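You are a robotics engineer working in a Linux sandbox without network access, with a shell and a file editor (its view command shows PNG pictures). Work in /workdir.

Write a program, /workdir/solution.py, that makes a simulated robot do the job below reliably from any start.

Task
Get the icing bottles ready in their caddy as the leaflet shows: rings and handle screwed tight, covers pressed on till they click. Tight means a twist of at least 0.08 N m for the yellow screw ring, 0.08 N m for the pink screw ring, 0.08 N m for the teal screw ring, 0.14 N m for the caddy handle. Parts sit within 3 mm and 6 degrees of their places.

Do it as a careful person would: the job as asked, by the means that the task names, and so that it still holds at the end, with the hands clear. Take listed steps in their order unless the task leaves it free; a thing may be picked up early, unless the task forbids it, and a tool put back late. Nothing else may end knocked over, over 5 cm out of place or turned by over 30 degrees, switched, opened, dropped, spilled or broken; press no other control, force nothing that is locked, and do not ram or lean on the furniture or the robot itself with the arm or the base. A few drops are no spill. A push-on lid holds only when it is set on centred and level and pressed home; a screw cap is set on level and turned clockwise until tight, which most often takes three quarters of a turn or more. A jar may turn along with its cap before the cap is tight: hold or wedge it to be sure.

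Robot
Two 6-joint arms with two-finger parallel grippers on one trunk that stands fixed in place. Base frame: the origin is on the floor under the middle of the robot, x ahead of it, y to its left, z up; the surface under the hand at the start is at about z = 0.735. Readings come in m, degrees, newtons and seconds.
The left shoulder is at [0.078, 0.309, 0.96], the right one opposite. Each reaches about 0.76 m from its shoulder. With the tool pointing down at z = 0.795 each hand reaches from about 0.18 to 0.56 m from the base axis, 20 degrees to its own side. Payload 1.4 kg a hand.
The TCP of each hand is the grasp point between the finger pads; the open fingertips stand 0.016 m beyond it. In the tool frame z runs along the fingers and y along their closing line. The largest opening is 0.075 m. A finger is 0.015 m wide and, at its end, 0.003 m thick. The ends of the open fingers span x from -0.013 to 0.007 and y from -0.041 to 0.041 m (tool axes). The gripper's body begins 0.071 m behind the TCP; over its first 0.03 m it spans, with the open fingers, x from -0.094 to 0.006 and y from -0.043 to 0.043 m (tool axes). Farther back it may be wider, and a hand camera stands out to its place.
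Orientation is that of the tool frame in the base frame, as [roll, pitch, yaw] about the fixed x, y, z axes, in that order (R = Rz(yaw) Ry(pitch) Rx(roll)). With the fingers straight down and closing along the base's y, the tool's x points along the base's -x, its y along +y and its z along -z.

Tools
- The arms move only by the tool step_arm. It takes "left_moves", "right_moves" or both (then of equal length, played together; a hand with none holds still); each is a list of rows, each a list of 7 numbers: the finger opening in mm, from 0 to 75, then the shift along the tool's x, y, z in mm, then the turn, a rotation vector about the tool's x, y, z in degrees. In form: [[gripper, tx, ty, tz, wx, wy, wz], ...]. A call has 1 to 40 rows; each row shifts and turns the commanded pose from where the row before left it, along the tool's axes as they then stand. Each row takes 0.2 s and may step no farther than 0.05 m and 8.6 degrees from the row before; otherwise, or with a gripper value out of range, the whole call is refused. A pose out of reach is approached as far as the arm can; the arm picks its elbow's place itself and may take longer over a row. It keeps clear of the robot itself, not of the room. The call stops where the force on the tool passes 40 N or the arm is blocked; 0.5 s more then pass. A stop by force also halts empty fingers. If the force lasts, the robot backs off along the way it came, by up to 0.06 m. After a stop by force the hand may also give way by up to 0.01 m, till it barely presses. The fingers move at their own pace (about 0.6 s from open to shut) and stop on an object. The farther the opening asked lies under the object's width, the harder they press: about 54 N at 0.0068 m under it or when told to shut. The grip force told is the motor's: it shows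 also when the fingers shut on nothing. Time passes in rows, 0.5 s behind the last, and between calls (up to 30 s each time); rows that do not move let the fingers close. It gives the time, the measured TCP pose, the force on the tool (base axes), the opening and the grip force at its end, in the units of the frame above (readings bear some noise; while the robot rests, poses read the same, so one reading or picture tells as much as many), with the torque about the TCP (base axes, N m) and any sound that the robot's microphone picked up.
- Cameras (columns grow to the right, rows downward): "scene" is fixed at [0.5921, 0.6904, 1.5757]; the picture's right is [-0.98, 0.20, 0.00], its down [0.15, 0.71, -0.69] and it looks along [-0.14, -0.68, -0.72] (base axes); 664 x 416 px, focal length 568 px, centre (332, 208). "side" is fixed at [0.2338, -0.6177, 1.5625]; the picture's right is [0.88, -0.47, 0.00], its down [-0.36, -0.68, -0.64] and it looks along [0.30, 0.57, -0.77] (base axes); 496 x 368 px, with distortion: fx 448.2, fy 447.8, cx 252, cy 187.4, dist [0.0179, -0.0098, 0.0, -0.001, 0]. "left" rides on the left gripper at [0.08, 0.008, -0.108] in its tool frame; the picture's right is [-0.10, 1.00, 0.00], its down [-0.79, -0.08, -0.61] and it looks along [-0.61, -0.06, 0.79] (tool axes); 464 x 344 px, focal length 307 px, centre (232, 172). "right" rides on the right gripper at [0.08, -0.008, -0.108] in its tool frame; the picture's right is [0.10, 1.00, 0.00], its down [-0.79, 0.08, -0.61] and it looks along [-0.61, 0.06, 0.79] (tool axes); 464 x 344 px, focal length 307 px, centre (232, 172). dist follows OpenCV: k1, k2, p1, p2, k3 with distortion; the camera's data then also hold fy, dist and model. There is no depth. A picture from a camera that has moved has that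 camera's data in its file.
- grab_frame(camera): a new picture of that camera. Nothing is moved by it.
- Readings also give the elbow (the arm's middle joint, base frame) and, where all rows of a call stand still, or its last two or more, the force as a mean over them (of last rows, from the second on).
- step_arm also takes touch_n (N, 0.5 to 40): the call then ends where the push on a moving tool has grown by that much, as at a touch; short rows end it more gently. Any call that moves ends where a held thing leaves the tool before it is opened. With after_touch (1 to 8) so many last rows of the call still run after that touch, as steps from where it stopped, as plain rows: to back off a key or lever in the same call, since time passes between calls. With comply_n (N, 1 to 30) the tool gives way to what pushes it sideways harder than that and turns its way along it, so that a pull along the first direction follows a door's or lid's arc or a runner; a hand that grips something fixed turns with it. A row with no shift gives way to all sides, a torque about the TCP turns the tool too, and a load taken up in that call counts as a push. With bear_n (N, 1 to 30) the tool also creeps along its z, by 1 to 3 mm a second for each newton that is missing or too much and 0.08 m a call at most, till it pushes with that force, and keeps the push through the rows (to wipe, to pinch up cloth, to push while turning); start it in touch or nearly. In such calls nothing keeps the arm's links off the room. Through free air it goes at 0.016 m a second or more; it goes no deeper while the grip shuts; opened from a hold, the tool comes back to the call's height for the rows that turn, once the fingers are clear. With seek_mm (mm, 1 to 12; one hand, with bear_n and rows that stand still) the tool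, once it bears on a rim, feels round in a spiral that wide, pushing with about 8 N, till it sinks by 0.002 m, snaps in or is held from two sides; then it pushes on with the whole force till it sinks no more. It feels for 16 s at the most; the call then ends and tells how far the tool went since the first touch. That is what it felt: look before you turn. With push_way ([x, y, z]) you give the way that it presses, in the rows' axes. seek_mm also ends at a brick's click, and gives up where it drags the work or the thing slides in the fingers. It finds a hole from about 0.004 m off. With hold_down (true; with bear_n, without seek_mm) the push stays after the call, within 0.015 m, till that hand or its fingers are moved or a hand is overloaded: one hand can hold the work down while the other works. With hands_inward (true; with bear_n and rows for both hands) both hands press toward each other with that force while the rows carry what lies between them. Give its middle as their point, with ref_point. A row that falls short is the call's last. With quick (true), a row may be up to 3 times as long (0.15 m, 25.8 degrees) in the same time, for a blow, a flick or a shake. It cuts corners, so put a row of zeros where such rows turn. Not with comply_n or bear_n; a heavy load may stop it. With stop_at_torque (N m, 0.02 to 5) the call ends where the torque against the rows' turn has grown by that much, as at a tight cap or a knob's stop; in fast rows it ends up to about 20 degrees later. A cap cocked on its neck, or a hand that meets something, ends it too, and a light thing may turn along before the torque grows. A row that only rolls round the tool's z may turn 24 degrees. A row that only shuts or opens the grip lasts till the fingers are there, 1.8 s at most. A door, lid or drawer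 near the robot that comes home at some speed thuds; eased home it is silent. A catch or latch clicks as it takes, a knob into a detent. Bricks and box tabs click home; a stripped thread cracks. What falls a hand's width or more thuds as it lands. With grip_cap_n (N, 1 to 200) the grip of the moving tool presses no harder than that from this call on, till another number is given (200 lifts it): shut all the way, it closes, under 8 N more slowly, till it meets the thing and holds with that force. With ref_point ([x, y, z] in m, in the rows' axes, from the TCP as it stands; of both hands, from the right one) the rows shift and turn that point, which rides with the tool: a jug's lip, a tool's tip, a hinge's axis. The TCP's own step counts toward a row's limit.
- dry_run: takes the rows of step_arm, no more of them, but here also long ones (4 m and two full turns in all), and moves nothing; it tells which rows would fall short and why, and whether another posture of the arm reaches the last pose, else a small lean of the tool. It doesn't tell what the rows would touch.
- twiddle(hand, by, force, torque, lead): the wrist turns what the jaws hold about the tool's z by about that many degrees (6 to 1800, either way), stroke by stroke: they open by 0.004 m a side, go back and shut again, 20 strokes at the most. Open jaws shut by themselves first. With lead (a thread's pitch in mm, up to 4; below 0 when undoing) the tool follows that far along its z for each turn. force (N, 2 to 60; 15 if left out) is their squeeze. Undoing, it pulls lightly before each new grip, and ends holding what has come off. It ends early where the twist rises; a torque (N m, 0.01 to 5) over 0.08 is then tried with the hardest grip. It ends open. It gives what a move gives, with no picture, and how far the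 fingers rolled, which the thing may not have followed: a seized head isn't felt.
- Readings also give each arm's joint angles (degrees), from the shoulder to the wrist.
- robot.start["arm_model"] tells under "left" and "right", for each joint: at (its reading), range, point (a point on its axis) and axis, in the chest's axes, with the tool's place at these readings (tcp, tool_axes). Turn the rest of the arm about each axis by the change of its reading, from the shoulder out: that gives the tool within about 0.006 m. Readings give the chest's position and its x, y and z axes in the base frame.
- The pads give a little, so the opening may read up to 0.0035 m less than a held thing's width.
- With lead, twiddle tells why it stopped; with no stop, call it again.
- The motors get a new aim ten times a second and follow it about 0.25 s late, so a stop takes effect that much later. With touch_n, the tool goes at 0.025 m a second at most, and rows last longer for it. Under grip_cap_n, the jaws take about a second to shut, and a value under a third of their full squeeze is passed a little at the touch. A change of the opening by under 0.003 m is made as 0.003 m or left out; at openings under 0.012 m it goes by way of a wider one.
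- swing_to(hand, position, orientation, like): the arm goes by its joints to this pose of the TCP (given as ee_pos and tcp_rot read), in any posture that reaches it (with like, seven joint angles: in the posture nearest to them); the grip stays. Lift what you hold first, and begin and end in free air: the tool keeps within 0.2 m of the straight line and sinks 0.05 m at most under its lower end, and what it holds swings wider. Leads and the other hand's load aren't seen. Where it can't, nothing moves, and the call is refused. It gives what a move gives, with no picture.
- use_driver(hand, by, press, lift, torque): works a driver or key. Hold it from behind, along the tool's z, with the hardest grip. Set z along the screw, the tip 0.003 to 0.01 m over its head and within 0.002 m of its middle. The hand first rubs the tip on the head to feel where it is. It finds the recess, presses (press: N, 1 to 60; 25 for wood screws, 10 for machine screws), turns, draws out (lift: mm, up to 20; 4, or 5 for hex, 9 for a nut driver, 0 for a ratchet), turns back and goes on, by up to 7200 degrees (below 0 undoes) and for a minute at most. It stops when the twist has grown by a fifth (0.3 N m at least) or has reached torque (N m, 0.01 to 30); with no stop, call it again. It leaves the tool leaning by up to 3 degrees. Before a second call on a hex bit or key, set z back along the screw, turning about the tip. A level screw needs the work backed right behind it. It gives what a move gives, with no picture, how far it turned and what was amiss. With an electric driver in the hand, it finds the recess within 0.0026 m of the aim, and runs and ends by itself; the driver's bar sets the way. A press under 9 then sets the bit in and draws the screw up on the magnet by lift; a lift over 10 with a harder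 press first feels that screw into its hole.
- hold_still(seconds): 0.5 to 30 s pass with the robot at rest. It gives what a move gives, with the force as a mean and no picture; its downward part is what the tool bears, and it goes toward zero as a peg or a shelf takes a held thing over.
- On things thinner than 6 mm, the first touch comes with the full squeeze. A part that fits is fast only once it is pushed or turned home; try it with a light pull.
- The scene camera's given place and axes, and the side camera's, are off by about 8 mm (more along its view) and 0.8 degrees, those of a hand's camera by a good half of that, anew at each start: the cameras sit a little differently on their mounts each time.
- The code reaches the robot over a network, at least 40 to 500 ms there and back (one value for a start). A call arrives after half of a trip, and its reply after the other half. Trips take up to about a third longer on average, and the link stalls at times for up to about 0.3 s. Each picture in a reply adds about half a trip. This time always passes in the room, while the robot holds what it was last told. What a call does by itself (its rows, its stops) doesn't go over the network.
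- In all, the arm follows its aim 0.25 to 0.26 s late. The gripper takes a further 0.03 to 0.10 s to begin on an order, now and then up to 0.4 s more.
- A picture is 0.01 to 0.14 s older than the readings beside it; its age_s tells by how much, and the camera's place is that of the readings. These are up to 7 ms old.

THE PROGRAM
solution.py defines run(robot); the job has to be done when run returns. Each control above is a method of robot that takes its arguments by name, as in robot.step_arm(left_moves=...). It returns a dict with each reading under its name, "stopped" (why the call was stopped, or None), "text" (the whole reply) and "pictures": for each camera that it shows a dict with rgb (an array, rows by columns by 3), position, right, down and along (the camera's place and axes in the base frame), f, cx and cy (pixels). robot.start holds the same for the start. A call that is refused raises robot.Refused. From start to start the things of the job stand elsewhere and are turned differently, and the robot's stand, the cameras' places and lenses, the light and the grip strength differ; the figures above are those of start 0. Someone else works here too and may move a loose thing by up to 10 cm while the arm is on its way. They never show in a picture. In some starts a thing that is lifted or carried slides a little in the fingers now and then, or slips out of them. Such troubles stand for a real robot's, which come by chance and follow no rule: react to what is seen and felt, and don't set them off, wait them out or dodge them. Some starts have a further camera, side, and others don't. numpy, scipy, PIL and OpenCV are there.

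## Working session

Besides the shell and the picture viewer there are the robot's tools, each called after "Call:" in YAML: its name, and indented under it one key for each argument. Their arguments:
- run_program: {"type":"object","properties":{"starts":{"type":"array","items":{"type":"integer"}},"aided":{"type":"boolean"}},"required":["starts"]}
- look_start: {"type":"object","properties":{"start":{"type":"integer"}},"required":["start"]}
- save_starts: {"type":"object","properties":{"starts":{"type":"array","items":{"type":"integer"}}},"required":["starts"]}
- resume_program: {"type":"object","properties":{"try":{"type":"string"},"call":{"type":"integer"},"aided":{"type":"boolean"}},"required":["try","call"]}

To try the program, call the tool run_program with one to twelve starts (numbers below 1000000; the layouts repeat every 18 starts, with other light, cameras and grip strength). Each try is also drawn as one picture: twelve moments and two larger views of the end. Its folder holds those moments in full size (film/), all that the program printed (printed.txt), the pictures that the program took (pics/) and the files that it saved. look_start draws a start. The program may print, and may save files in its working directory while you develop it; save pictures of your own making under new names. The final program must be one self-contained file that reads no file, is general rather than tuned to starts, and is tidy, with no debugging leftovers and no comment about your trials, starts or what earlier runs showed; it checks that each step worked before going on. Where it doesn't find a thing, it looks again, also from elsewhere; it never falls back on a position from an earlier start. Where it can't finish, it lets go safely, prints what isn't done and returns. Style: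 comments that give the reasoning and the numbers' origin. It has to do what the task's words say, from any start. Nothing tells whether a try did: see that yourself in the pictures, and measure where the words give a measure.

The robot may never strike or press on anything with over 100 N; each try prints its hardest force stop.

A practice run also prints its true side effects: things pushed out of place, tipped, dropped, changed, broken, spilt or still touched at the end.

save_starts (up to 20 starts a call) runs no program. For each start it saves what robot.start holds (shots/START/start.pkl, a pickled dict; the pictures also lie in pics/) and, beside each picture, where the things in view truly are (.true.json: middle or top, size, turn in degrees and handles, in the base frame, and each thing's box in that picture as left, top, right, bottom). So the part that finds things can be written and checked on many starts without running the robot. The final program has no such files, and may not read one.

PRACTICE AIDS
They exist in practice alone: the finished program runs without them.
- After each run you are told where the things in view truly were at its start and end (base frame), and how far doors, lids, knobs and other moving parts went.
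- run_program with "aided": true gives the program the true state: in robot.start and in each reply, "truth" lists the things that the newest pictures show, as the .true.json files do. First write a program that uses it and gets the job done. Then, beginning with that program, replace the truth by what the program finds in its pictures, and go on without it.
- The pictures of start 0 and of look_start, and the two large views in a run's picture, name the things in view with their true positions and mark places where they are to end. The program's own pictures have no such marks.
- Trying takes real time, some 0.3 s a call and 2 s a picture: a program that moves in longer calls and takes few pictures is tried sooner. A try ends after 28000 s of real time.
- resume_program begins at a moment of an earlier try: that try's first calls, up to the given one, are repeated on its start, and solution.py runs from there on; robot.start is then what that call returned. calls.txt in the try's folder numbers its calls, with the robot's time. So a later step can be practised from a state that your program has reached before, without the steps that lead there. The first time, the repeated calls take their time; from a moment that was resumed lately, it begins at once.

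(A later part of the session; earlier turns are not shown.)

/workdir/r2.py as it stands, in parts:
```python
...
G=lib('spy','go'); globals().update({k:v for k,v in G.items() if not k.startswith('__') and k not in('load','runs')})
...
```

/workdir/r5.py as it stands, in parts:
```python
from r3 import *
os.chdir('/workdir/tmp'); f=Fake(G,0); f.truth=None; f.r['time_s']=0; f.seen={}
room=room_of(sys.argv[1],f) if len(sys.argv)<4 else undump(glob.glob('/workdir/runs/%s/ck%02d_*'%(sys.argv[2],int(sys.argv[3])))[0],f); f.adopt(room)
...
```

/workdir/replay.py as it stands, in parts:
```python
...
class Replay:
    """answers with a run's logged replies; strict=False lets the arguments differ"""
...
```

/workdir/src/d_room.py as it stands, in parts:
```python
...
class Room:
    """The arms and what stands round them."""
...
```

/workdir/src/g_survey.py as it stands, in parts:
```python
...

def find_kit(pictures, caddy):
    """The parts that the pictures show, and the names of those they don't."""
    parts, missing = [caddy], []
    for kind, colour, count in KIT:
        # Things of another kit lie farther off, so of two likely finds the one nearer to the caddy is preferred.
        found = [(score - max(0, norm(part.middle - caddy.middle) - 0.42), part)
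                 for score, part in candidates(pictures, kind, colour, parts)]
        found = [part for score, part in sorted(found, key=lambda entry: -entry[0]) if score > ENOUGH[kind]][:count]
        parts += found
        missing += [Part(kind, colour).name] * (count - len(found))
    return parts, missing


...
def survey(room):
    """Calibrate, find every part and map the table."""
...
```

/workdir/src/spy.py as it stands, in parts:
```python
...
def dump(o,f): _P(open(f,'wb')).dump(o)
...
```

Call:
run_program:
  starts: [100,101,102,103,104,105,106,107,108,109,110,111]
  aided: false

```text
start 100: the program ran to its end; ended at 3018 s after 1133 calls; force stops 0; side effects: none; picture: runs/019_start100/film.png
truly, at the start (base frame, m): bottle caddy middle [0.51, 0.048, 0.756], turned -88.0 degrees; yellow icing bottle middle [0.622, 0.25, 0.786], turned -45.0 degrees; piping nozzle middle [0.554, 0.204, 0.752], turned 67.0 degrees; pink icing bottle middle [0.414, 0.227, 0.786], turned -96.0 degrees; piping nozzle middle [0.436, -0.232, 0.752], turned 71.0 degrees; teal icing bottle middle [0.298, 0.228, 0.786], turned 175.0 degrees; piping nozzle middle [0.495, -0.197, 0.752], turned 117.0 degrees; nozzle brush middle [0.391, 0.295, 0.796], turned -90.0 degrees; yellow screw ring middle [0.588, -0.171, 0.743], turned 158.0 degrees; nozzle cover middle [0.439, -0.153, 0.746], turned -60.0 degrees; pink screw ring middle [0.646, -0.023, 0.743], turned 114.0 degrees; nozzle cover middle [0.535, -0.086, 0.746], turned 4.0 degrees; teal screw ring middle [0.319, 0.144, 0.743], turned 45.0 degrees; nozzle cover middle [0.558, -0.325, 0.746], turned 18.0 degrees; caddy handle middle [0.329, 0.023, 0.747], turned 80.0 degrees; white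 guide ring middle [0.385, -0.42, 0.743], turned -90.0 degrees
truly, at the end (base frame, m): bottle caddy middle [0.51, 0.048, 0.756], turned -89.0 degrees; yellow icing bottle middle [0.483, 0.092, 0.794], turned -1.0 degrees; piping nozzle middle [0.562, 0.049, 0.854], turned 52.0 degrees; pink icing bottle middle [0.562, 0.049, 0.794], turned 89.0 degrees; piping nozzle middle [0.485, 0.002, 0.854], turned -66.0 degrees; teal icing bottle middle [0.485, 0.002, 0.794], turned -91.0 degrees; piping nozzle middle [0.483, 0.092, 0.854], turned -178.0 degrees; nozzle brush middle [0.442, 0.047, 0.799], turned 40.0 degrees; yellow screw ring middle [0.483, 0.092, 0.834], turned -53.0 degrees; nozzle cover middle [0.485, 0.002, 0.858], turned 72.0 degrees; pink screw ring middle [0.562, 0.049, 0.834], turned -109.0 degrees; nozzle cover middle [0.483, 0.092, 0.858], turned 98.0 degrees; teal screw ring middle [0.485, 0.002, 0.834], turned -177.0 degrees; nozzle cover middle [0.562, 0.049, 0.858], turned 179.0 degrees; caddy handle middle [0.51, 0.048, 0.847], turned 162.0 degrees; white guide ring middle [0.385, -0.42, 0.743], turned -90.0 degrees
Done: every part is in its place, screwed tight or clicked on.

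start 101: the program ran to its end; ended at 389 s after 175 calls; force stops 0; side effects: none; picture: runs/019_start101/film.png
truly, at the start (base frame, m): bottle caddy middle [0.483, 0.034, 0.756], turned -92.0 degrees; yellow icing bottle middle [0.631, 0.198, 0.786], turned -123.0 degrees; piping nozzle middle [0.475, -0.341, 0.752], turned 69.0 degrees; pink icing bottle middle [0.324, 0.15, 0.786], turned 23.0 degrees; piping nozzle middle [0.526, -0.104, 0.752], turned -19.0 degrees; teal icing bottle middle [0.309, 0.236, 0.786], turned -5.0 degrees; piping nozzle middle [0.593, -0.184, 0.752], turned -126.0 degrees; nozzle brush middle [0.391, 0.295, 0.796], turned -90.0 degrees; yellow screw ring middle [0.629, 0.088, 0.743], turned -144.0 degrees; nozzle cover middle [0.541, -0.183, 0.746], turned 154.0 degrees; pink screw ring middle [0.445, -0.222, 0.743], turned -106.0 degrees; nozzle cover middle [0.347, -0.112, 0.746], turned -36.0 degrees; teal screw ring middle [0.629, -0.097, 0.743], turned -1.0 degrees; nozzle cover middle [0.356, -0.229, 0.746], turned 26.0 degrees; caddy handle middle [0.504, 0.278, 0.747], turned -105.0 degrees; white guide ring middle [0.385, -0.42, 0.743], turned -90.0 degrees
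truly, at the end (base frame, m): bottle caddy middle [0.483, 0.034, 0.756], turned -92.0 degrees; yellow icing bottle middle [0.631, 0.198, 0.786], turned -123.0 degrees; piping nozzle middle [0.475, -0.341, 0.752], turned 69.0 degrees; pink icing bottle middle [0.324, 0.15, 0.786], turned 23.0 degrees; piping nozzle middle [0.526, -0.104, 0.752], turned -19.0 degrees; teal icing bottle middle [0.309, 0.236, 0.786], turned -5.0 degrees; piping nozzle middle [0.593, -0.184, 0.752], turned -126.0 degrees; nozzle brush middle [0.391, 0.295, 0.796], turned -90.0 degrees; yellow screw ring middle [0.629, 0.088, 0.743], turned -144.0 degrees; nozzle cover middle [0.541, -0.183, 0.746], turned 154.0 degrees; pink screw ring middle [0.445, -0.222, 0.743], turned -106.0 degrees; nozzle cover middle [0.347, -0.112, 0.746], turned -36.0 degrees; teal screw ring middle [0.629, -0.097, 0.743], turned -1.0 degrees; nozzle cover middle [0.356, -0.229, 0.746], turned 26.0 degrees; caddy handle middle [0.504, 0.278, 0.747], turned -105.0 degrees; white guide ring middle [0.385, -0.42, 0.743], turned -90.0 degrees
Not done: anything; not found: nozzle.

start 102: the program ran to its end; ended at 2756 s after 1242 calls; force stops 0; side effects: none; picture: runs/019_start102/film.png
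truly, at the start (base frame, m): bottle caddy middle [0.332, 0.055, 0.756], turned 63.0 degrees; yellow icing bottle middle [0.5, 0.26, 0.786], turned 151.0 degrees; piping nozzle middle [0.428, -0.252, 0.752], turned 38.0 degrees; pink icing bottle middle [0.522, 0.071, 0.786], turned 168.0 degrees; piping nozzle middle [0.531, -0.158, 0.752], turned 162.0 degrees; teal icing bottle middle [0.627, 0.027, 0.786], turned 156.0 degrees; piping nozzle middle [0.317, -0.284, 0.752], turned -115.0 degrees; nozzle brush middle [0.341, 0.245, 0.796], turned -90.0 degrees; yellow screw ring middle [0.308, -0.379, 0.743], turned -177.0 degrees; nozzle cover middle [0.42, -0.339, 0.746], turned 176.0 degrees; pink screw ring middle [0.275, -0.176, 0.743], turned -139.0 degrees; nozzle cover middle [0.481, -0.3, 0.746], turned 39.0 degrees; teal screw ring middle [0.585, -0.127, 0.743], turned -24.0 degrees; nozzle cover middle [0.54, -0.04, 0.746], turned -110.0 degrees; caddy handle middle [0.381, 0.293, 0.747], turned 155.0 degrees; white guide ring middle [0.335, -0.47, 0.743], turned -90.0 degrees
truly, at the end (base frame, m): bottle caddy middle [0.298, 0.08, 0.756], turned 49.0 degrees; yellow icing bottle middle [0.288, 0.029, 0.794], turned 49.0 degrees; pink icing bottle middle [0.259, 0.115, 0.794], turned 49.0 degrees; piping nozzle middle [0.259, 0.114, 0.854], turned 146.0 degrees; teal icing bottle middle [0.346, 0.098, 0.794], turned 139.0 degrees; piping nozzle middle [0.288, 0.03, 0.854], turned 153.0 degrees; nozzle brush middle [0.35, 0.036, 0.799], turned -161.0 degrees; yellow screw ring middle [0.288, 0.029, 0.834], turned 31.0 degrees; nozzle cover middle [0.259, 0.114, 0.858], turned 148.0 degrees; pink screw ring middle [0.259, 0.115, 0.834], turned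 -95.0 degrees; nozzle cover middle [0.346, 0.098, 0.858], turned -158.0 degrees; teal screw ring middle [0.346, 0.098, 0.834], turned 124.0 degrees; nozzle cover middle [0.288, 0.03, 0.858], turned 157.0 degrees; caddy handle middle [0.298, 0.08, 0.847], turned 93.0 degrees; white guide ring middle [0.335, -0.47, 0.743], turned -90.0 degrees; purple wave ring middle [0.4, -0.535, 0.743], turned -90.0 degrees
Done: every part is in its place, screwed tight or clicked on.

start 103: the program ran to its end; ended at 2694 s after 1141 calls; force stops 0; side effects: none; picture: runs/019_start103/film.png
truly, at the start (base frame, m): bottle caddy middle [0.493, 0.149, 0.756], turned -85.0 degrees; yellow icing bottle middle [0.356, 0.292, 0.786], turned 11.0 degrees; piping nozzle middle [0.328, 0.094, 0.752], turned 116.0 degrees; pink icing bottle middle [0.319, 0.193, 0.786], turned 111.0 degrees; piping nozzle middle [0.359, -0.011, 0.752], turned 169.0 degrees; teal icing bottle middle [0.322, 0.45, 0.786], turned -26.0 degrees; piping nozzle middle [0.636, 0.193, 0.752], turned 47.0 degrees; nozzle brush middle [0.391, 0.395, 0.796], turned -90.0 degrees; yellow screw ring middle [0.51, -0.247, 0.743], turned 89.0 degrees; nozzle cover middle [0.46, -0.051, 0.746], turned -99.0 degrees; pink screw ring middle [0.527, -0.15, 0.743], turned -3.0 degrees; nozzle cover middle [0.46, -0.102, 0.746], turned 147.0 degrees; teal screw ring middle [0.606, -0.115, 0.743], turned 8.0 degrees; nozzle cover middle [0.365, -0.175, 0.746], turned -14.0 degrees; caddy handle middle [0.65, 0.314, 0.747], turned 7.0 degrees; white guide ring middle [0.385, -0.32, 0.743], turned -90.0 degrees
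truly, at the end (base frame, m): bottle caddy middle [0.493, 0.149, 0.756], turned -86.0 degrees; yellow icing bottle middle [0.464, 0.192, 0.794], turned -178.0 degrees; piping nozzle middle [0.545, 0.153, 0.854], turned 178.0 degrees; pink icing bottle middle [0.545, 0.153, 0.794], turned -88.0 degrees; piping nozzle middle [0.471, 0.103, 0.854], turned -161.0 degrees; teal icing bottle middle [0.471, 0.102, 0.794], turned 2.0 degrees; piping nozzle middle [0.464, 0.192, 0.854], turned 87.0 degrees; nozzle brush middle [0.425, 0.144, 0.799], turned 44.0 degrees; yellow screw ring middle [0.464, 0.192, 0.834], turned -43.0 degrees; nozzle cover middle [0.464, 0.192, 0.858], turned 4.0 degrees; pink screw ring middle [0.545, 0.153, 0.834], turned 137.0 degrees; nozzle cover middle [0.471, 0.103, 0.858], turned 170.0 degrees; teal screw ring middle [0.471, 0.102, 0.834], turned 157.0 degrees; nozzle cover middle [0.545, 0.153, 0.858], turned 3.0 degrees; caddy handle middle [0.493, 0.149, 0.847], turned -148.0 degrees; white guide ring middle [0.385, -0.32, 0.743], turned -90.0 degrees
Done: every part is in its place, screwed tight or clicked on.

start 104: the program ran to its end; ended at 2676 s after 1180 calls; force stops 0; side effects: none; picture: runs/019_start104/film.png
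truly, at the start (base frame, m): bottle caddy middle [0.489, 0.088, 0.756], turned -94.0 degrees; yellow icing bottle middle [0.395, 0.232, 0.786], turned -71.0 degrees; piping nozzle middle [0.44, 0.34, 0.752], turned 3.0 degrees; pink icing bottle middle [0.611, 0.275, 0.786], turned -30.0 degrees; piping nozzle middle [0.698, 0.167, 0.752], turned 93.0 degrees; teal icing bottle middle [0.423, 0.462, 0.786], turned -63.0 degrees; piping nozzle middle [0.515, 0.342, 0.752], turned -100.0 degrees; nozzle brush middle [0.391, 0.395, 0.796], turned -90.0 degrees; yellow screw ring middle [0.587, -0.055, 0.743], turned 96.0 degrees; nozzle cover middle [0.309, 0.132, 0.746], turned -161.0 degrees; pink screw ring middle [0.471, -0.163, 0.743], turned 149.0 degrees; nozzle cover middle [0.671, -0.145, 0.746], turned -164.0 degrees; teal screw ring middle [0.415, -0.239, 0.743], turned -4.0 degrees; nozzle cover middle [0.413, -0.046, 0.746], turned 145.0 degrees; caddy handle middle [0.309, 0.26, 0.747], turned 72.0 degrees; white guide ring middle [0.385, -0.32, 0.743], turned -90.0 degrees
truly, at the end (base frame, m): bottle caddy middle [0.489, 0.089, 0.756], turned -94.0 degrees; yellow icing bottle middle [0.466, 0.135, 0.794], turned -96.0 degrees; piping nozzle middle [0.46, 0.046, 0.854], turned -33.0 degrees; pink icing bottle middle [0.541, 0.085, 0.794], turned -6.0 degrees; piping nozzle middle [0.466, 0.135, 0.854], turned 98.0 degrees; teal icing bottle middle [0.46, 0.045, 0.794], turned 84.0 degrees; piping nozzle middle [0.541, 0.085, 0.854], turned -77.0 degrees; nozzle brush middle [0.421, 0.093, 0.799], turned 36.0 degrees; yellow screw ring middle [0.466, 0.135, 0.834], turned -123.0 degrees; nozzle cover middle [0.541, 0.085, 0.858], turned -5.0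 degrees; pink screw ring middle [0.541, 0.085, 0.834], turned -69.0 degrees; nozzle cover middle [0.46, 0.046, 0.858], turned 156.0 degrees; teal screw ring middle [0.46, 0.045, 0.834], turned 99.0 degrees; nozzle cover middle [0.466, 0.135, 0.858], turned 105.0 degrees; caddy handle middle [0.489, 0.089, 0.847], turned 175.0 degrees; white guide ring middle [0.385, -0.32, 0.743], turned -90.0 degrees
Done: every part is in its place, screwed tight or clicked on.

start 105: the program ran to its end; ended at 2597 s after 1154 calls; force stops 0; side effects: none; picture: runs/019_start105/film.png
truly, at the start (base frame, m): bottle caddy middle [0.49, -0.065, 0.756], turned -90.0 degrees; yellow icing bottle middle [0.51, 0.231, 0.786], turned 29.0 degrees; piping nozzle middle [0.434, -0.282, 0.752], turned 115.0 degrees; pink icing bottle middle [0.67, 0.104, 0.786], turned -40.0 degrees; piping nozzle middle [0.495, -0.411, 0.752], turned 42.0 degrees; teal icing bottle middle [0.587, -0.275, 0.786], turned -176.0 degrees; piping nozzle middle [0.33, -0.184, 0.752], turned -121.0 degrees; nozzle brush middle [0.391, 0.195, 0.796], turned -90.0 degrees; yellow screw ring middle [0.63, -0.015, 0.743], turned 123.0 degrees; nozzle cover middle [0.427, -0.356, 0.746], turned -93.0 degrees; pink screw ring middle [0.587, -0.4, 0.743], turned -103.0 degrees; nozzle cover middle [0.339, -0.288, 0.746], turned -167.0 degrees; teal screw ring middle [0.42, -0.2, 0.743], turned 137.0 degrees; nozzle cover middle [0.642, -0.091, 0.746], turned 160.0 degrees; caddy handle middle [0.298, -0.011, 0.742], turned 112.0 degrees; white guide ring middle [0.385, -0.52, 0.743], turned -90.0 degrees
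truly, at the end (base frame, m): bottle caddy middle [0.491, -0.065, 0.756], turned -90.0 degrees; yellow icing bottle middle [0.465, -0.02, 0.794], turned -2.0 degrees; piping nozzle middle [0.464, -0.02, 0.854], turned -149.0 degrees; pink icing bottle middle [0.543, -0.065, 0.794], turned -2.0 degrees; piping nozzle middle [0.464, -0.11, 0.854], turned -98.0 degrees; teal icing bottle middle [0.464, -0.11, 0.794], turned 177.0 degrees; piping nozzle middle [0.543, -0.065, 0.854], turned -74.0 degrees; nozzle brush middle [0.422, -0.065, 0.799], turned 28.0 degrees; yellow screw ring middle [0.465, -0.02, 0.834], turned -162.0 degrees; nozzle cover middle [0.464, -0.11, 0.858], turned -169.0 degrees; pink screw ring middle [0.543, -0.065, 0.834], turned 53.0 degrees; nozzle cover middle [0.464, -0.02, 0.858], turned 96.0 degrees; teal screw ring middle [0.464, -0.11, 0.834], turned -17.0 degrees; nozzle cover middle [0.543, -0.065, 0.858], turned 179.0 degrees; caddy handle middle [0.491, -0.065, 0.847], turned -76.0 degrees; white guide ring middle [0.385, -0.52, 0.743], turned -90.0 degrees
Done: every part is in its place, screwed tight or clicked on.

start 106: the program ran to its end; ended at 411 s after 171 calls; force stops 0; side effects: none; picture: runs/019_start106/film.png
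truly, at the start (base frame, m): bottle caddy middle [0.531, 0.039, 0.756], turned -89.0 degrees; yellow icing bottle middle [0.547, 0.326, 0.786], turned -106.0 degrees; piping nozzle middle [0.486, 0.184, 0.752], turned 165.0 degrees; pink icing bottle middle [0.43, 0.236, 0.786], turned -104.0 degrees; piping nozzle middle [0.672, -0.16, 0.752], turned -109.0 degrees; teal icing bottle middle [0.379, -0.042, 0.786], turned -58.0 degrees; piping nozzle middle [0.693, 0.088, 0.752], turned -73.0 degrees; nozzle brush middle [0.441, 0.295, 0.796], turned -90.0 degrees; yellow screw ring middle [0.406, -0.19, 0.743], turned 159.0 degrees; nozzle cover middle [0.552, -0.347, 0.746], turned 117.0 degrees; pink screw ring middle [0.566, -0.169, 0.743], turned 172.0 degrees; nozzle cover middle [0.401, -0.358, 0.746], turned 173.0 degrees; teal screw ring middle [0.392, -0.119, 0.743], turned 138.0 degrees; nozzle cover middle [0.512, -0.19, 0.746], turned -171.0 degrees; caddy handle middle [0.653, 0.276, 0.747], turned -51.0 degrees; white guide ring middle [0.435, -0.42, 0.743], turned -90.0 degrees
truly, at the end (base frame, m): bottle caddy middle [0.531, 0.039, 0.756], turned -89.0 degrees; yellow icing bottle middle [0.547, 0.326, 0.786], turned -106.0 degrees; piping nozzle middle [0.486, 0.184, 0.752], turned 165.0 degrees; pink icing bottle middle [0.43, 0.236, 0.786], turned -104.0 degrees; piping nozzle middle [0.672, -0.16, 0.752], turned -109.0 degrees; teal icing bottle middle [0.379, -0.042, 0.786], turned -58.0 degrees; piping nozzle middle [0.693, 0.088, 0.752], turned -73.0 degrees; nozzle brush middle [0.441, 0.295, 0.796], turned -90.0 degrees; yellow screw ring middle [0.406, -0.19, 0.743], turned 159.0 degrees; nozzle cover middle [0.552, -0.347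, 0.746], turned 117.0 degrees; pink screw ring middle [0.566, -0.169, 0.743], turned 172.0 degrees; nozzle cover middle [0.401, -0.358, 0.746], turned 173.0 degrees; teal screw ring middle [0.392, -0.119, 0.743], turned 138.0 degrees; nozzle cover middle [0.512, -0.19, 0.746], turned -171.0 degrees; caddy handle middle [0.653, 0.276, 0.747], turned -51.0 degrees; white guide ring middle [0.435, -0.42, 0.743], turned -90.0 degrees
Not done: anything; not found: nozzle.

start 107: the program ran to its end; ended at 2868 s after 1127 calls; force stops 0; side effects: none; picture: runs/019_start107/film.png
truly, at the start (base frame, m): bottle caddy middle [0.507, -0.068, 0.756], turned -93.0 degrees; yellow icing bottle middle [0.695, 0.172, 0.786], turned -143.0 degrees; piping nozzle middle [0.384, -0.285, 0.752], turned -82.0 degrees; pink icing bottle middle [0.486, 0.077, 0.786], turned -83.0 degrees; piping nozzle middle [0.516, -0.31, 0.752], turned 55.0 degrees; teal icing bottle middle [0.29, -0.082, 0.786], turned 35.0 degrees; piping nozzle middle [0.386, -0.412, 0.752], turned 16.0 degrees; nozzle brush middle [0.341, 0.195, 0.796], turned -90.0 degrees; yellow screw ring middle [0.273, 0.009, 0.743], turned -168.0 degrees; nozzle cover middle [0.462, -0.208, 0.746], turned -115.0 degrees; pink screw ring middle [0.491, -0.439, 0.743], turned 73.0 degrees; nozzle cover middle [0.564, -0.223, 0.746], turned 156.0 degrees; teal screw ring middle [0.352, -0.206, 0.743], turned 167.0 degrees; nozzle cover middle [0.317, -0.378, 0.746], turned -169.0 degrees; caddy handle middle [0.524, 0.209, 0.747], turned 6.0 degrees; white guide ring middle [0.335, -0.52, 0.743], turned -90.0 degrees
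truly, at the end (base frame, m): bottle caddy middle [0.507, -0.068, 0.756], turned -94.0 degrees; yellow icing bottle middle [0.484, -0.021, 0.794], turned 175.0 degrees; piping nozzle middle [0.479, -0.111, 0.854], turned -156.0 degrees; pink icing bottle middle [0.559, -0.071, 0.794], turned -95.0 degrees; piping nozzle middle [0.484, -0.021, 0.854], turned 89.0 degrees; teal icing bottle middle [0.479, -0.111, 0.794], turned -96.0 degrees; nozzle brush middle [0.439, -0.064, 0.799], turned 25.0 degrees; yellow screw ring middle [0.484, -0.021, 0.834], turned -106.0 degrees; nozzle cover middle [0.479, -0.111, 0.858], turned -174.0 degrees; pink screw ring middle [0.559, -0.071, 0.834], turned -64.0 degrees; nozzle cover middle [0.484, -0.021, 0.858], turned 104.0 degrees; teal screw ring middle [0.479, -0.111, 0.834], turned -149.0 degrees; nozzle cover middle [0.559, -0.071, 0.858], turned 175.0 degrees; caddy handle middle [0.507, -0.068, 0.847], turned 155.0 degrees; white guide ring middle [0.335, -0.52, 0.743], turned -90.0 degrees; black spacer middle [0.45, -0.5, 0.743], turned -90.0 degrees
Done: every part is in its place, screwed tight or clicked on.

start 108: the program ran to its end; ended at 2516 s after 1134 calls; force stops 0; side effects: none; picture: runs/019_start108/film.png
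truly, at the start (base frame, m): bottle caddy middle [0.49, 0.035, 0.756], turned -90.0 degrees; yellow icing bottle middle [0.538, 0.288, 0.786], turned -37.0 degrees; piping nozzle middle [0.662, -0.21, 0.752], turned 56.0 degrees; pink icing bottle middle [0.642, 0.082, 0.786], turned 37.0 degrees; piping nozzle middle [0.633, 0.207, 0.752], turned 69.0 degrees; teal icing bottle middle [0.454, 0.198, 0.786], turned 18.0 degrees; piping nozzle middle [0.712, -0.298, 0.752], turned 48.0 degrees; nozzle brush middle [0.391, 0.295, 0.796], turned -90.0 degrees; yellow screw ring middle [0.597, -0.165, 0.743], turned -16.0 degrees; nozzle cover middle [0.351, -0.11, 0.746], turned 19.0 degrees; pink screw ring middle [0.394, -0.316, 0.743], turned -30.0 degrees; nozzle cover middle [0.421, -0.244, 0.746], turned 32.0 degrees; teal screw ring middle [0.433, -0.163, 0.743], turned -159.0 degrees; nozzle cover middle [0.485, -0.287, 0.746], turned 154.0 degrees; caddy handle middle [0.307, 0.151, 0.746], turned -128.0 degrees; white guide ring middle [0.385, -0.42, 0.743], turned -90.0 degrees
truly, at the end (base frame, m): bottle caddy middle [0.49, 0.035, 0.756], turned -90.0 degrees; yellow icing bottle middle [0.464, 0.08, 0.794], turned -2.0 degrees; piping nozzle middle [0.464, 0.081, 0.854], turned 80.0 degrees; pink icing bottle middle [0.542, 0.035, 0.794], turned 88.0 degrees; piping nozzle middle [0.542, 0.035, 0.854], turned 44.0 degrees; teal icing bottle middle [0.464, -0.01, 0.794], turned -2.0 degrees; piping nozzle middle [0.464, -0.009, 0.854], turned 77.0 degrees; nozzle brush middle [0.422, 0.036, 0.799], turned -141.0 degrees; yellow screw ring middle [0.464, 0.08, 0.834], turned 117.0 degrees; nozzle cover middle [0.464, 0.081, 0.858], turned 115.0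 degrees; pink screw ring middle [0.542, 0.035, 0.834], turned 85.0 degrees; nozzle cover middle [0.464, -0.009, 0.858], turned 110.0 degrees; teal screw ring middle [0.464, -0.01, 0.834], turned -43.0 degrees; nozzle cover middle [0.542, 0.035, 0.858], turned -167.0 degrees; caddy handle middle [0.49, 0.035, 0.847], turned -179.0 degrees; white guide ring middle [0.385, -0.42, 0.743], turned -90.0 degrees
Done: every part is in its place, screwed tight or clicked on.

start 109: the program ran to its end; ended at 2563 s after 1061 calls; force stops 0; side effects: none; picture: runs/019_start109/film.png
truly, at the start (base frame, m): bottle caddy middle [0.44, 0.035, 0.756], turned -90.0 degrees; yellow icing bottle middle [0.593, 0.101, 0.786], turned -18.0 degrees; piping nozzle middle [0.471, -0.196, 0.752], turned -153.0 degrees; pink icing bottle middle [0.424, -0.13, 0.786], turned -127.0 degrees; piping nozzle middle [0.239, -0.212, 0.752], turned -127.0 degrees; teal icing bottle middle [0.574, -0.069, 0.786], turned -88.0 degrees; piping nozzle middle [0.304, -0.107, 0.752], turned -91.0 degrees; nozzle brush middle [0.341, 0.295, 0.796], turned -90.0 degrees; yellow screw ring middle [0.296, 0.056, 0.743], turned 115.0 degrees; nozzle cover middle [0.471, -0.245, 0.746], turned -129.0 degrees; pink screw ring middle [0.35, -0.202, 0.743], turned -102.0 degrees; nozzle cover middle [0.263, -0.062, 0.746], turned 38.0 degrees; teal screw ring middle [0.395, -0.275, 0.743], turned -119.0 degrees; nozzle cover middle [0.54, -0.231, 0.746], turned 147.0 degrees; caddy handle middle [0.412, 0.2, 0.747], turned -8.0 degrees; white guide ring middle [0.335, -0.42, 0.743], turned -90.0 degrees
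truly, at the end (base frame, m): bottle caddy middle [0.44, 0.035, 0.756], turned -90.0 degrees; yellow icing bottle middle [0.414, 0.08, 0.794], turned -2.0 degrees; piping nozzle middle [0.492, 0.035, 0.854], turned 165.0 degrees; pink icing bottle middle [0.492, 0.035, 0.794], turned 177.0 degrees; piping nozzle middle [0.414, 0.08, 0.854], turned 92.0 degrees; teal icing bottle middle [0.414, -0.01, 0.794], turned -92.0 degrees; piping nozzle middle [0.414, -0.01, 0.854], turned -114.0 degrees; nozzle brush middle [0.372, 0.035, 0.799], turned 38.0 degrees; yellow screw ring middle [0.414, 0.08, 0.834], turned -40.0 degrees; nozzle cover middle [0.492, 0.035, 0.858], turned -161.0 degrees; pink screw ring middle [0.492, 0.035, 0.834], turned 113.0 degrees; nozzle cover middle [0.414, 0.08, 0.858], turned 107.0 degrees; teal screw ring middle [0.414, -0.01, 0.834], turned 16.0 degrees; nozzle cover middle [0.414, -0.01, 0.858], turned 168.0 degrees; caddy handle middle [0.44, 0.035, 0.847], turned -111.0 degrees; white guide ring middle [0.335, -0.42, 0.743], turned -90.0 degrees
Done: every part is in its place, screwed tight or clicked on.

start 110: the program ran to its end; ended at 2626 s after 1179 calls; force stops 0; side effects: none; picture: runs/019_start110/film.png
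truly, at the start (base frame, m): bottle caddy middle [0.54, 0.035, 0.756], turned -90.0 degrees; yellow icing bottle middle [0.469, 0.181, 0.786], turned -53.0 degrees; piping nozzle middle [0.339, 0.022, 0.752], turned 3.0 degrees; pink icing bottle middle [0.357, 0.185, 0.786], turned -158.0 degrees; piping nozzle middle [0.381, -0.01, 0.752], turned -84.0 degrees; teal icing bottle middle [0.62, 0.192, 0.786], turned 104.0 degrees; piping nozzle middle [0.389, 0.05, 0.752], turned 57.0 degrees; nozzle brush middle [0.441, 0.295, 0.796], turned -90.0 degrees; yellow screw ring middle [0.608, -0.296, 0.743], turned 62.0 degrees; nozzle cover middle [0.343, -0.121, 0.746], turned 36.0 degrees; pink screw ring middle [0.379, -0.242, 0.743], turned 173.0 degrees; nozzle cover middle [0.49, -0.232, 0.746], turned -112.0 degrees; teal screw ring middle [0.732, -0.207, 0.743], turned 177.0 degrees; nozzle cover middle [0.725, 0.048, 0.746], turned -112.0 degrees; caddy handle middle [0.625, 0.324, 0.746], turned 41.0 degrees; white guide ring middle [0.435, -0.42, 0.743], turned -90.0 degrees
truly, at the end (base frame, m): bottle caddy middle [0.54, 0.035, 0.756], turned -90.0 degrees; yellow icing bottle middle [0.515, 0.081, 0.794], turned -2.0 degrees; piping nozzle middle [0.515, 0.081, 0.854], turned 32.0 degrees; pink icing bottle middle [0.592, 0.035, 0.794], turned -92.0 degrees; piping nozzle middle [0.514, -0.01, 0.854], turned -8.0 degrees; teal icing bottle middle [0.514, -0.01, 0.794], turned 88.0 degrees; piping nozzle middle [0.592, 0.035, 0.854], turned 131.0 degrees; nozzle brush middle [0.472, 0.036, 0.799], turned -130.0 degrees; yellow screw ring middle [0.515, 0.081, 0.834], turned -132.0 degrees; nozzle cover middle [0.592, 0.035, 0.858], turned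 169.0 degrees; pink screw ring middle [0.592, 0.035, 0.834], turned -31.0 degrees; nozzle cover middle [0.515, 0.081, 0.858], turned 84.0 degrees; teal screw ring middle [0.514, -0.01, 0.834], turned -30.0 degrees; nozzle cover middle [0.514, -0.01, 0.858], turned 108.0 degrees; caddy handle middle [0.54, 0.035, 0.847], turned 172.0 degrees; white guide ring middle [0.435, -0.42, 0.743], turned -90.0 degrees
Done: every part is in its place, screwed tight or clicked on.

start 111: the program ran to its end; ended at 2966 s after 1235 calls; force stops 0; side effects: none; picture: runs/019_start111/film.png
truly, at the start (base frame, m): bottle caddy middle [0.427, 0.005, 0.756], turned -85.0 degrees; yellow icing bottle middle [0.338, 0.194, 0.786], turned -12.0 degrees; piping nozzle middle [0.494, 0.18, 0.752], turned 108.0 degrees; pink icing bottle middle [0.271, 0.083, 0.786], turned 63.0 degrees; piping nozzle middle [0.519, -0.311, 0.752], turned 51.0 degrees; teal icing bottle middle [0.419, 0.198, 0.786], turned 119.0 degrees; piping nozzle middle [0.564, 0.107, 0.752], turned -172.0 degrees; nozzle brush middle [0.341, 0.295, 0.796], turned -90.0 degrees; yellow screw ring middle [0.496, -0.147, 0.743], turned 180.0 degrees; nozzle cover middle [0.608, -0.079, 0.746], turned -95.0 degrees; pink screw ring middle [0.307, -0.264, 0.743], turned -118.0 degrees; nozzle cover middle [0.413, -0.181, 0.746], turned 24.0 degrees; teal screw ring middle [0.283, -0.072, 0.743], turned -73.0 degrees; nozzle cover middle [0.361, -0.177, 0.746], turned -4.0 degrees; caddy handle middle [0.604, 0.203, 0.747], turned 119.0 degrees; black spacer middle [0.45, -0.4, 0.743], turned -90.0 degrees
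truly, at the end (base frame, m): bottle caddy middle [0.427, 0.005, 0.756], turned -85.0 degrees; yellow icing bottle middle [0.397, 0.048, 0.794], turned 3.0 degrees; piping nozzle middle [0.397, 0.047, 0.854], turned 93.0 degrees; pink icing bottle middle [0.479, 0.009, 0.794], turned -177.0 degrees; teal icing bottle middle [0.405, -0.042, 0.794], turned 3.0 degrees; piping nozzle middle [0.405, -0.042, 0.854], turned 174.0 degrees; nozzle brush middle [0.359, 0.0, 0.799], turned 42.0 degrees; yellow screw ring middle [0.397, 0.048, 0.834], turned -50.0 degrees; nozzle cover middle [0.478, 0.009, 0.858], turned -167.0 degrees; pink screw ring middle [0.479, 0.009, 0.834], turned -71.0 degrees; nozzle cover middle [0.397, 0.047, 0.858], turned 114.0 degrees; teal screw ring middle [0.405, -0.042, 0.834], turned -30.0 degrees; nozzle cover middle [0.405, -0.042, 0.858], turned 157.0 degrees; caddy handle middle [0.427, 0.005, 0.847], turned -171.0 degrees; white guide ring middle [0.335, -0.42, 0.743], turned -90.0 degrees; purple wave ring middle [0.4, -0.485, 0.743], turned -90.0 degrees
Done: every part is in its place, screwed tight or clicked on.
```

```bash
cd /workdir; for s in 100 101 102 103 104 105 106 107 108 109 110 111; do echo "--- $s"; awk '/^== step/{st=$3" "$4" "$5} /TROUBLE|NO ENTRY|find |Traceback|Error/{print st,":",substr($0,1,170)}' runs/019_start$s/say.txt; done; ls runs/019_start101 runs/019_start101/pics | head -40; cat replay.py
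```

```text
--- 100
--- 101
--- 102
0 teal bottle : TROUBLE the teal bottle is not where it was [None, None] -
0 teal bottle :   find teal bottle [('0.34', 0, array([627.8,  27.8, 785.8])), ('0.13', 1, array([650.2,   7.6, 757.0])), ('0.06', 1, array([657.9,  48.9, 757.0]))] -
5 nozzle t :   NO ENTRY
12 handle t :   NO ENTRY
13 brush t :   NO ENTRY
13 brush t :   NO ENTRY
13 brush t :   NO ENTRY
13 brush t :   NO ENTRY
--- 103
10 cover t : TROUBLE the cover is not where it was [None, None] -
10 cover t :   find cover [('0.66', 0, array([ 302.2, -204.8,  745.2])), ('0.10', 0, array([ 388.2, -313.2,  745.2])), ('0.07', 0, array([ 235.1, -351.4,  745.2]))] -
--- 104
5 nozzle t : TROUBLE the left arm was stopped on its way: stopped in row 11 (left hand): the held thing left the tool; the commanded pose is now the measured one ['stopped in row 11 (
5 nozzle t :   find nozzle [('0.51', 0, array([443.3, 339.9, 751.8])), ('0.26', 0, array([380.3, 408.9, 751.8])), ('0.23', 0, array([362.4, 396.5, 751.8]))] -
10 cover t : TROUBLE the cover is not where it was ['stopped in row 8 (right hand): the held thing left the tool; the commanded pose is now the measured one', 'stopped in row 8 (right
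10 cover t :   find cover [('0.69', 0, array([362.3,  18.3, 745.4])), ('0.28', 1, array([ 393.6, -307.6,  750.5])), ('0.05', 0, array([234.5, -69.2, 745.2]))] -
--- 105
0 pink bottle :   NO ENTRY
12 handle t : TROUBLE the handle is not where it was [None, None] -
12 handle t :   find handle [('0.29', 0, array([300.1, -14.4, 746.9])), ('0.07', 0, array([294.1, 108.2, 746.9])), ('0.07', 0, array([644.3,  -1.7, 746.9]))] -
--- 106
--- 107
1 yellow bottle :   NO ENTRY
12 handle t :   NO ENTRY
13 brush t : TROUBLE the right arm was stopped on its way: None [None, None] -
--- 108
0 pink bottle : TROUBLE the pink bottle is not where it was [None, None] -
0 pink bottle :   find pink bottle [('0.35', 0, array([642.5,  82.2, 785.9])), ('0.10', 1, array([671.3,  64.3, 757.0])), ('0.06', 1, array([676.6, 102.8, 757.0]))] -
0 pink bottle : TROUBLE the hand was stopped on its way to the pink bottle: stopped in row 7 (left hand): the arm was blocked (hand on something outside); the commanded pose is now the m
7 yellow ring : TROUBLE the yellow ring is not where it was [None, None] -
7 yellow ring :   find yellow ring [('0.73', 0, array([ 678.2, -130.4,  742.9])), ('0.02', 0, array([783.4, 133.5, 743.0])), ('0.01', 2, array([ 745.8, -101.1,  751.2]))] -
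--- 109
13 brush t :   NO ENTRY
--- 110
--- 111
6 pink ring : TROUBLE turning the pink ring was stopped: stopped in row 7 (left hand): the held thing left the tool; the commanded pose is now the measured one ['stopped in row 7 (left
12 handle t :   NO ENTRY
12 handle t :   NO ENTRY
runs/019_start101:
calls.txt
film
film.png
log.pkl
pics
printed.txt
solution.py

runs/019_start101/pics:
000_left.json
000_left.png
000_right.json
000_right.png
000_scene.json
000_scene.png
000_side.json
000_side.png
004_left.json
004_left.png
007_left.json
007_left.png
011_left.json
011_left.png
013_left.json
013_left.png
018_left.json
018_left.png
020_left.json
020_left.png
028_left.json
028_left.png
030_left.json
030_left.png
034_left.json
034_left.png
036_left.json
036_left.png
040_left.json
040_left.png
from fake import *
class Replay:
    """answers with a run's logged replies; strict=False lets the arguments differ"""
    class Refused(Exception): pass
    class End(BaseException): pass
    def __init__(s,run,skip=0):
        s.run=run; s.L=[x for x in load(run) if x[0]!='note']; s.start=s.last=with_rgb(run,s.L[0][2]); s.i=skip; s.truth=s.start.get('truth'); s.off=None
    @property
    def n(s): return s.i
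    def note(s,*a): pass
    def __getattr__(s,name):
        if name.startswith('_'): raise AttributeError(name)
        def call(**k):
            s.i+=1
            if s.i>=len(s.L): raise s.End('log ends')
            n,a,r=s.L[s.i]
            if n=='refused': raise s.Refused(r[1])
            if n!=name or set(a)!=set(k): raise s.End(f'call {s.i}: {name} {list(k)} but logged {n} {list(a)}')
            if 'time_s' in r: s.last=r
            if name=='grab_frame' and r.get('truth'): s.truth=r['truth']
            return with_rgb(s.run,r)
        return callawk: fatal: cannot open file `runs/019_start101/say.txt' for reading: No such file or directory
awk: fatal: cannot open file `runs/019_start106/say.txt' for reading: No such file or directory
```

View /workdir/runs/019_start101/film.png

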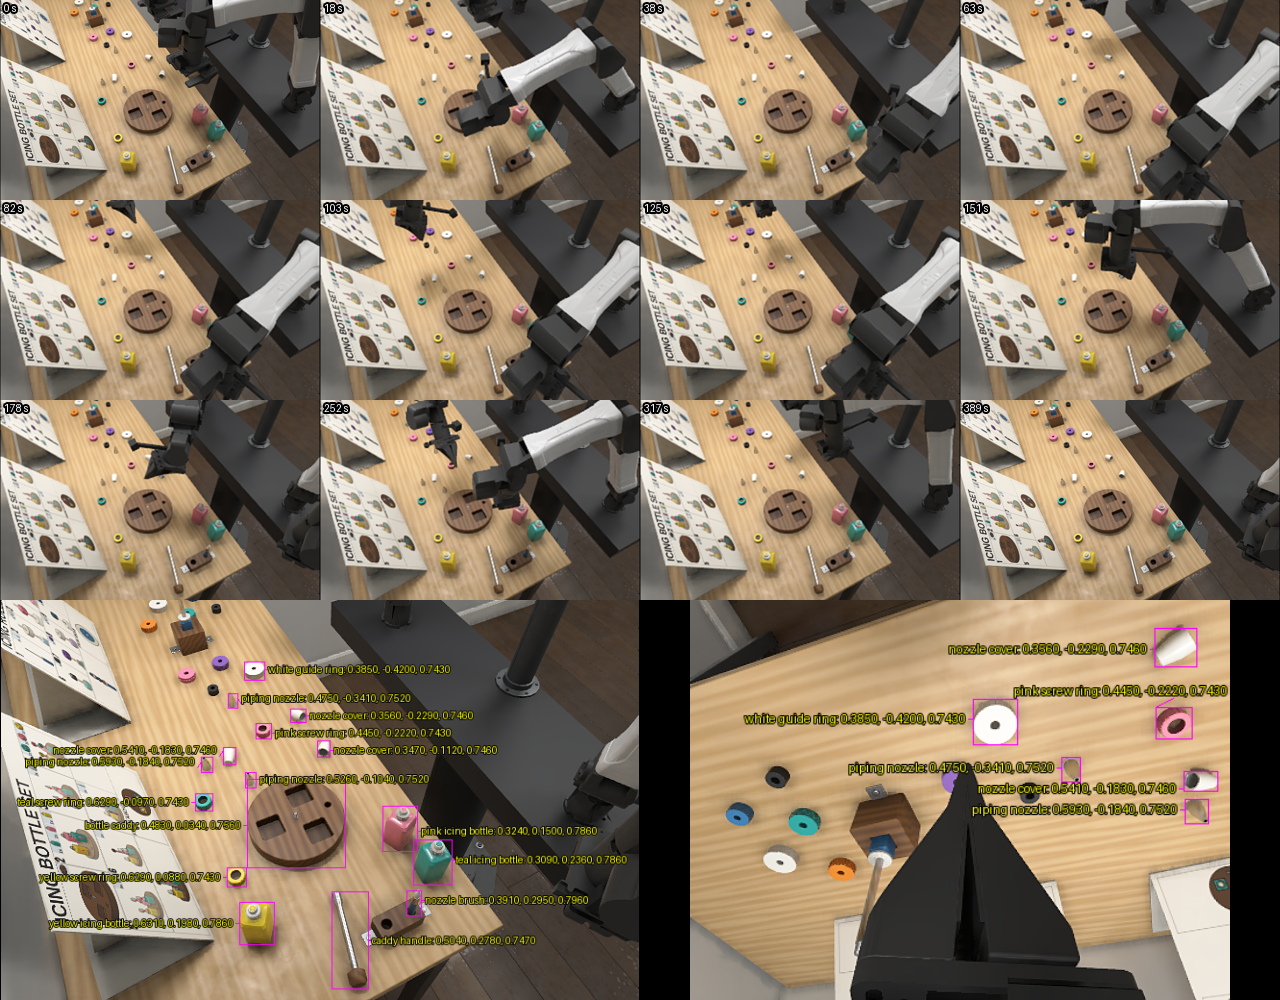

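```bash
cd /workdir && cat fake.py | head -60; cat r1.py; cat mont.py
```

```text
"""a crude stand-in for the robot, to catch coding errors"""
from dev import *
class Fake:
    class Refused(Exception): pass
    def __init__(s,G,start,room=None):
        s.G=G; s.start=pickle.load(open(f'/workdir/shots/{start}/start.pkl','rb'))
        s.r=dict(s.start); s.r.update(stopped=None,text=''); s.cmd={}; s.t=0; s.n=0; s.ch={'left':G['Chain'](-1),'right':G['Chain'](1)}; s.last=s.r
        for h in s.ch:
            T=G['shift'](*s.r[h+'_ee_pos']); T[:3,:3]=G['Rotation'].from_euler('xyz',s.r[h+'_tcp_rot'],degrees=True).as_matrix(); s.cmd[h]=T
        s.q={h:s.ch[h].ik(T) for h,T in s.cmd.items()}
    def adopt(s,room):
        for a in room.arms: s.cmd[a.hand]=a.command; s.q[a.hand]=a.read; s.upd(a.hand); a.robot=s; s.r[a.hand+'_width']=a.width
    def note(s,*a): pass
    def upd(s,h):
        G=s.G; t=G['weight_torques'](s.ch[h],s.q[h]); c=s.ch[h].ik(s.cmd[h])-G['BAND_MIDDLE'][0]-G['BAND_MIDDLE'][1]*t; assert np.isfinite(c).all(); B=(G['BAND'][0]+G['BAND'][1]*np.abs(t))*1.08
        s.q[h]=np.clip(s.q[h],c-B,c+B); T=s.ch[h].fk(s.q[h]); s.r[h+'_ee_pos']=T[:3,3]; s.r[h+'_tcp_rot']=G['Rotation'].from_matrix(T[:3,:3]).as_euler('xyz',degrees=True)
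    def step_arm(s,**k):
        s.n+=1
        for h in s.cmd:
            for row in k.get(h+'_moves',[]):
                row=np.array(row); assert np.linalg.norm(row[1:4])<=50 and np.linalg.norm(row[4:])<=8.6,row
                s.cmd[h]=s.cmd[h]@s.G['nudge'](np.r_[row[1:4]/1000,np.radians(row[4:])]); s.upd(h); s.r[h+'_width']=row[0]/1000; s.t+=0.2
        s.t+=0.7; s.r['time_s']=s.t; return dict(s.r)
    def swing_to(s,hand,position,orientation,like=None):
        T=s.G['shift'](*position); T[:3,:3]=s.G['Rotation'].from_euler('xyz',orientation,degrees=True).as_matrix(); s.cmd[hand]=T; s.upd(hand); return dict(s.r)
    def hold_still(s,seconds): s.t+=0.7; return dict(s.r)
    def grab_frame(s,camera): return dict(s.start)
if __name__=='__main__':
    G=lib('spy'); import time; globals().update({k:v for k,v in G.items() if not k.startswith('__')})
    t=time.time(); f=Fake(G,0); room=Room(f)
    for a in room.arms: a.swing(a.read)
    cells=cells_in((0.2, -0.5), (0.79, 0.51), 0.03); fp=[]
    pics=look_over(room,cells,18,finger_pictures=fp); print(f.n,f.t,time.time()-t,len(fp))
    n=sum((in_sight(p,cells,p.hiders)&(norm(cells-p.eye)<0.48)&((p.eye[2]-TABLE_Z)/norm(cells-p.eye)>0.55)).astype(int) for p in pics)
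    for r in n.reshape(20,-1)[::-1]: print(''.join(str(min(k,9)) for k in r[::-1]))
    for a in room.arms: look_round(room,a,np.array([0.5,0.03,0.75]))
    print(f.n,f.t,time.time()-t)
    a=room.arms[1]; room.margin=0.0; room.travel(a,a.chain.ik(shift(0.5,0,0.95)@leaning(0.6,0.6))); Gl=shift(0.002,0.001,-0.005)@a.T; pt=np.array([0,0,0.02]); n=f.n
    print(a.line_up(Gl,pt,0.3*MM),f.n-n,a.drop(Gl,pt),(apply(Gl,pt)-apply(a.T,pt))/MM)
from replay import *
import time
G=lib('spy','exp5'); globals().update({k:v for k,v in G.items() if not k.startswith('__') and k not in('load','runs')})
for run in runs(11)[int(sys.argv[1])::2]:
    os.chdir('/workdir/runs/'+run); G['map_table']=map_table; print(run,end=' ')
    try: main(Replay(run))
    except BaseException as e: print(repr(e))
import sys, numpy as np
from PIL import Image, ImageDraw
def mont(files, cols, out, scale=1, labels=None):
    ims=[Image.open(f).convert('RGB') if isinstance(f,str) else Image.fromarray(f) for f in files]
    ims=[im.resize((int(im.width*scale),int(im.height*scale)),Image.LANCZOS) for im in ims]
    w=max(i.width for i in ims); h=max(i.height for i in ims)
    rows=(len(ims)+cols-1)//cols
    M=Image.new('RGB',(w*cols,h*rows))
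    for k,im in enumerate(ims):
        d=ImageDraw.Draw(im)
        lab=labels[k] if labels else (files[k][-30:] if isinstance(files[k],str) else str(k))
        d.text((3,3),lab,fill=(255,0,0))
        M.paste(im,((k%cols)*w,(k//cols)*h))
    M.save(out)
if __name__=='__main__':
    mont(sys.argv[4:],int(sys.argv[2]),sys.argv[1],float(sys.argv[3]))
```

```bash
cd /workdir && cat dev.py && cat > u1.py <<'EOF'
"""replay a run's survey, keep the pictures"""
from r2 import *
import time
def survey_of(run):
    os.chdir('/workdir/tmp'); keep={}
    _fk=G['find_kit']
    def fk(pics,caddy):
        keep.setdefault('n',[]).append(len(pics)); keep['pics'],keep['caddy']=pics,caddy
        return _fk(pics,caddy)
    G['find_kit']=fk
    room=Room(Replay(run))
    try: print(run,survey(room))
    except BaseException as e: print(run,repr(e))
    G['find_kit']=_fk
    dump((room,keep),f'/workdir/runs/{run}/survey2.pkl')
for r in sys.argv[1:]:
    t=time.time(); survey_of(r); print(time.time()-t)
EOF
(python3 u1.py 019_start101 & python3 u1.py 019_start106; wait)
```

```text
import pickle,sys,json,glob,os
os.environ.setdefault('OMP_NUM_THREADS','1')
import numpy as np, cv2
from PIL import Image
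from mont import mont
np.set_printoptions(precision=3,suppress=True,linewidth=170)
def lib(*names):
    g={'__name__':'sol'}
    for f in sorted(glob.glob('/workdir/src/[a-z]_*.py'))+['/workdir/src/%s.py'%n for n in names]: exec(compile(open(f).read(),f,'exec'),g)
    return g
def load(run):
    out=[]
    with open(f'/workdir/runs/{run}/log.pkl','rb') as f:
        try:
            while True: out.append(pickle.load(f))
        except (EOFError,pickle.UnpicklingError): pass
    files={}
    for p in sorted(glob.glob(f'/workdir/runs/{run}/pics/*.png'),key=lambda p:int(os.path.basename(p).split('_')[0])): files.setdefault(p.split('_')[-1][:-4],[]).append(p)
    for x in out:
        if x[0] not in('note','refused'):
            for c,d in x[2].get('pictures',{}).items():
                if files.get(c): d['file']=files[c].pop(0)
    return out
def with_rgb(run,r):
    r=dict(r); r['pictures']={c:dict(d,rgb=np.array(Image.open(d['file']).convert('RGB'))) for c,d in r.get('pictures',{}).items()}
    return r
def runs(n): return sorted((os.path.basename(p) for p in glob.glob('/workdir/runs/%03d_*'%n)),key=lambda s:int(s.split('start')[1]))
def overlay(G,pic,bodies,others=(),box=None,out=640,flip=True,gamma=1.0,focus=None,pad=24):
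    pts=[];foc=[]; box=tuple(box) if isinstance(box,np.ndarray) else box
    for b in bodies:
        P,N,K=G['outline'](pic,b,others)
        if len(P):
            pts.append(pic.project(G['apply'](b.T,P))[0])
            if focus is None or b in focus: foc.append(pts[-1])
    pts=np.vstack(pts) if pts else np.zeros((0,2))
    if box=='auto' and foc:
        foc=np.vstack(foc); lo,hi=foc.min(0),foc.max(0); m=(lo+hi)/2; w=max(hi-lo)+pad; box=(m[0]-w/2,m[1]-w/2,w,w)
    if box is None or box=='auto': box=(0,0,*pic.size)
    s=out/box[2]
    M=np.array([[s,0,-box[0]*s],[0,s,-box[1]*s]])
    im=cv2.warpAffine(np.ascontiguousarray((255*(pic.rgb/255.)**gamma).astype('uint8')),M,(out,int(box[3]*s)),flags=cv2.INTER_CUBIC)
    for p in pts:
        q=(p-box[:2])*s
        if np.abs(q).max()<5000: cv2.circle(im,(int(q[0]*16),int(q[1]*16)),12,(255,0,0),-1,cv2.LINE_AA,4)
    return np.ascontiguousarray(im[::-1,::-1]) if flip else im
019_start101 ['nozzle']
123.57861065864563
019_start106 ['nozzle']
167.100590467453
```

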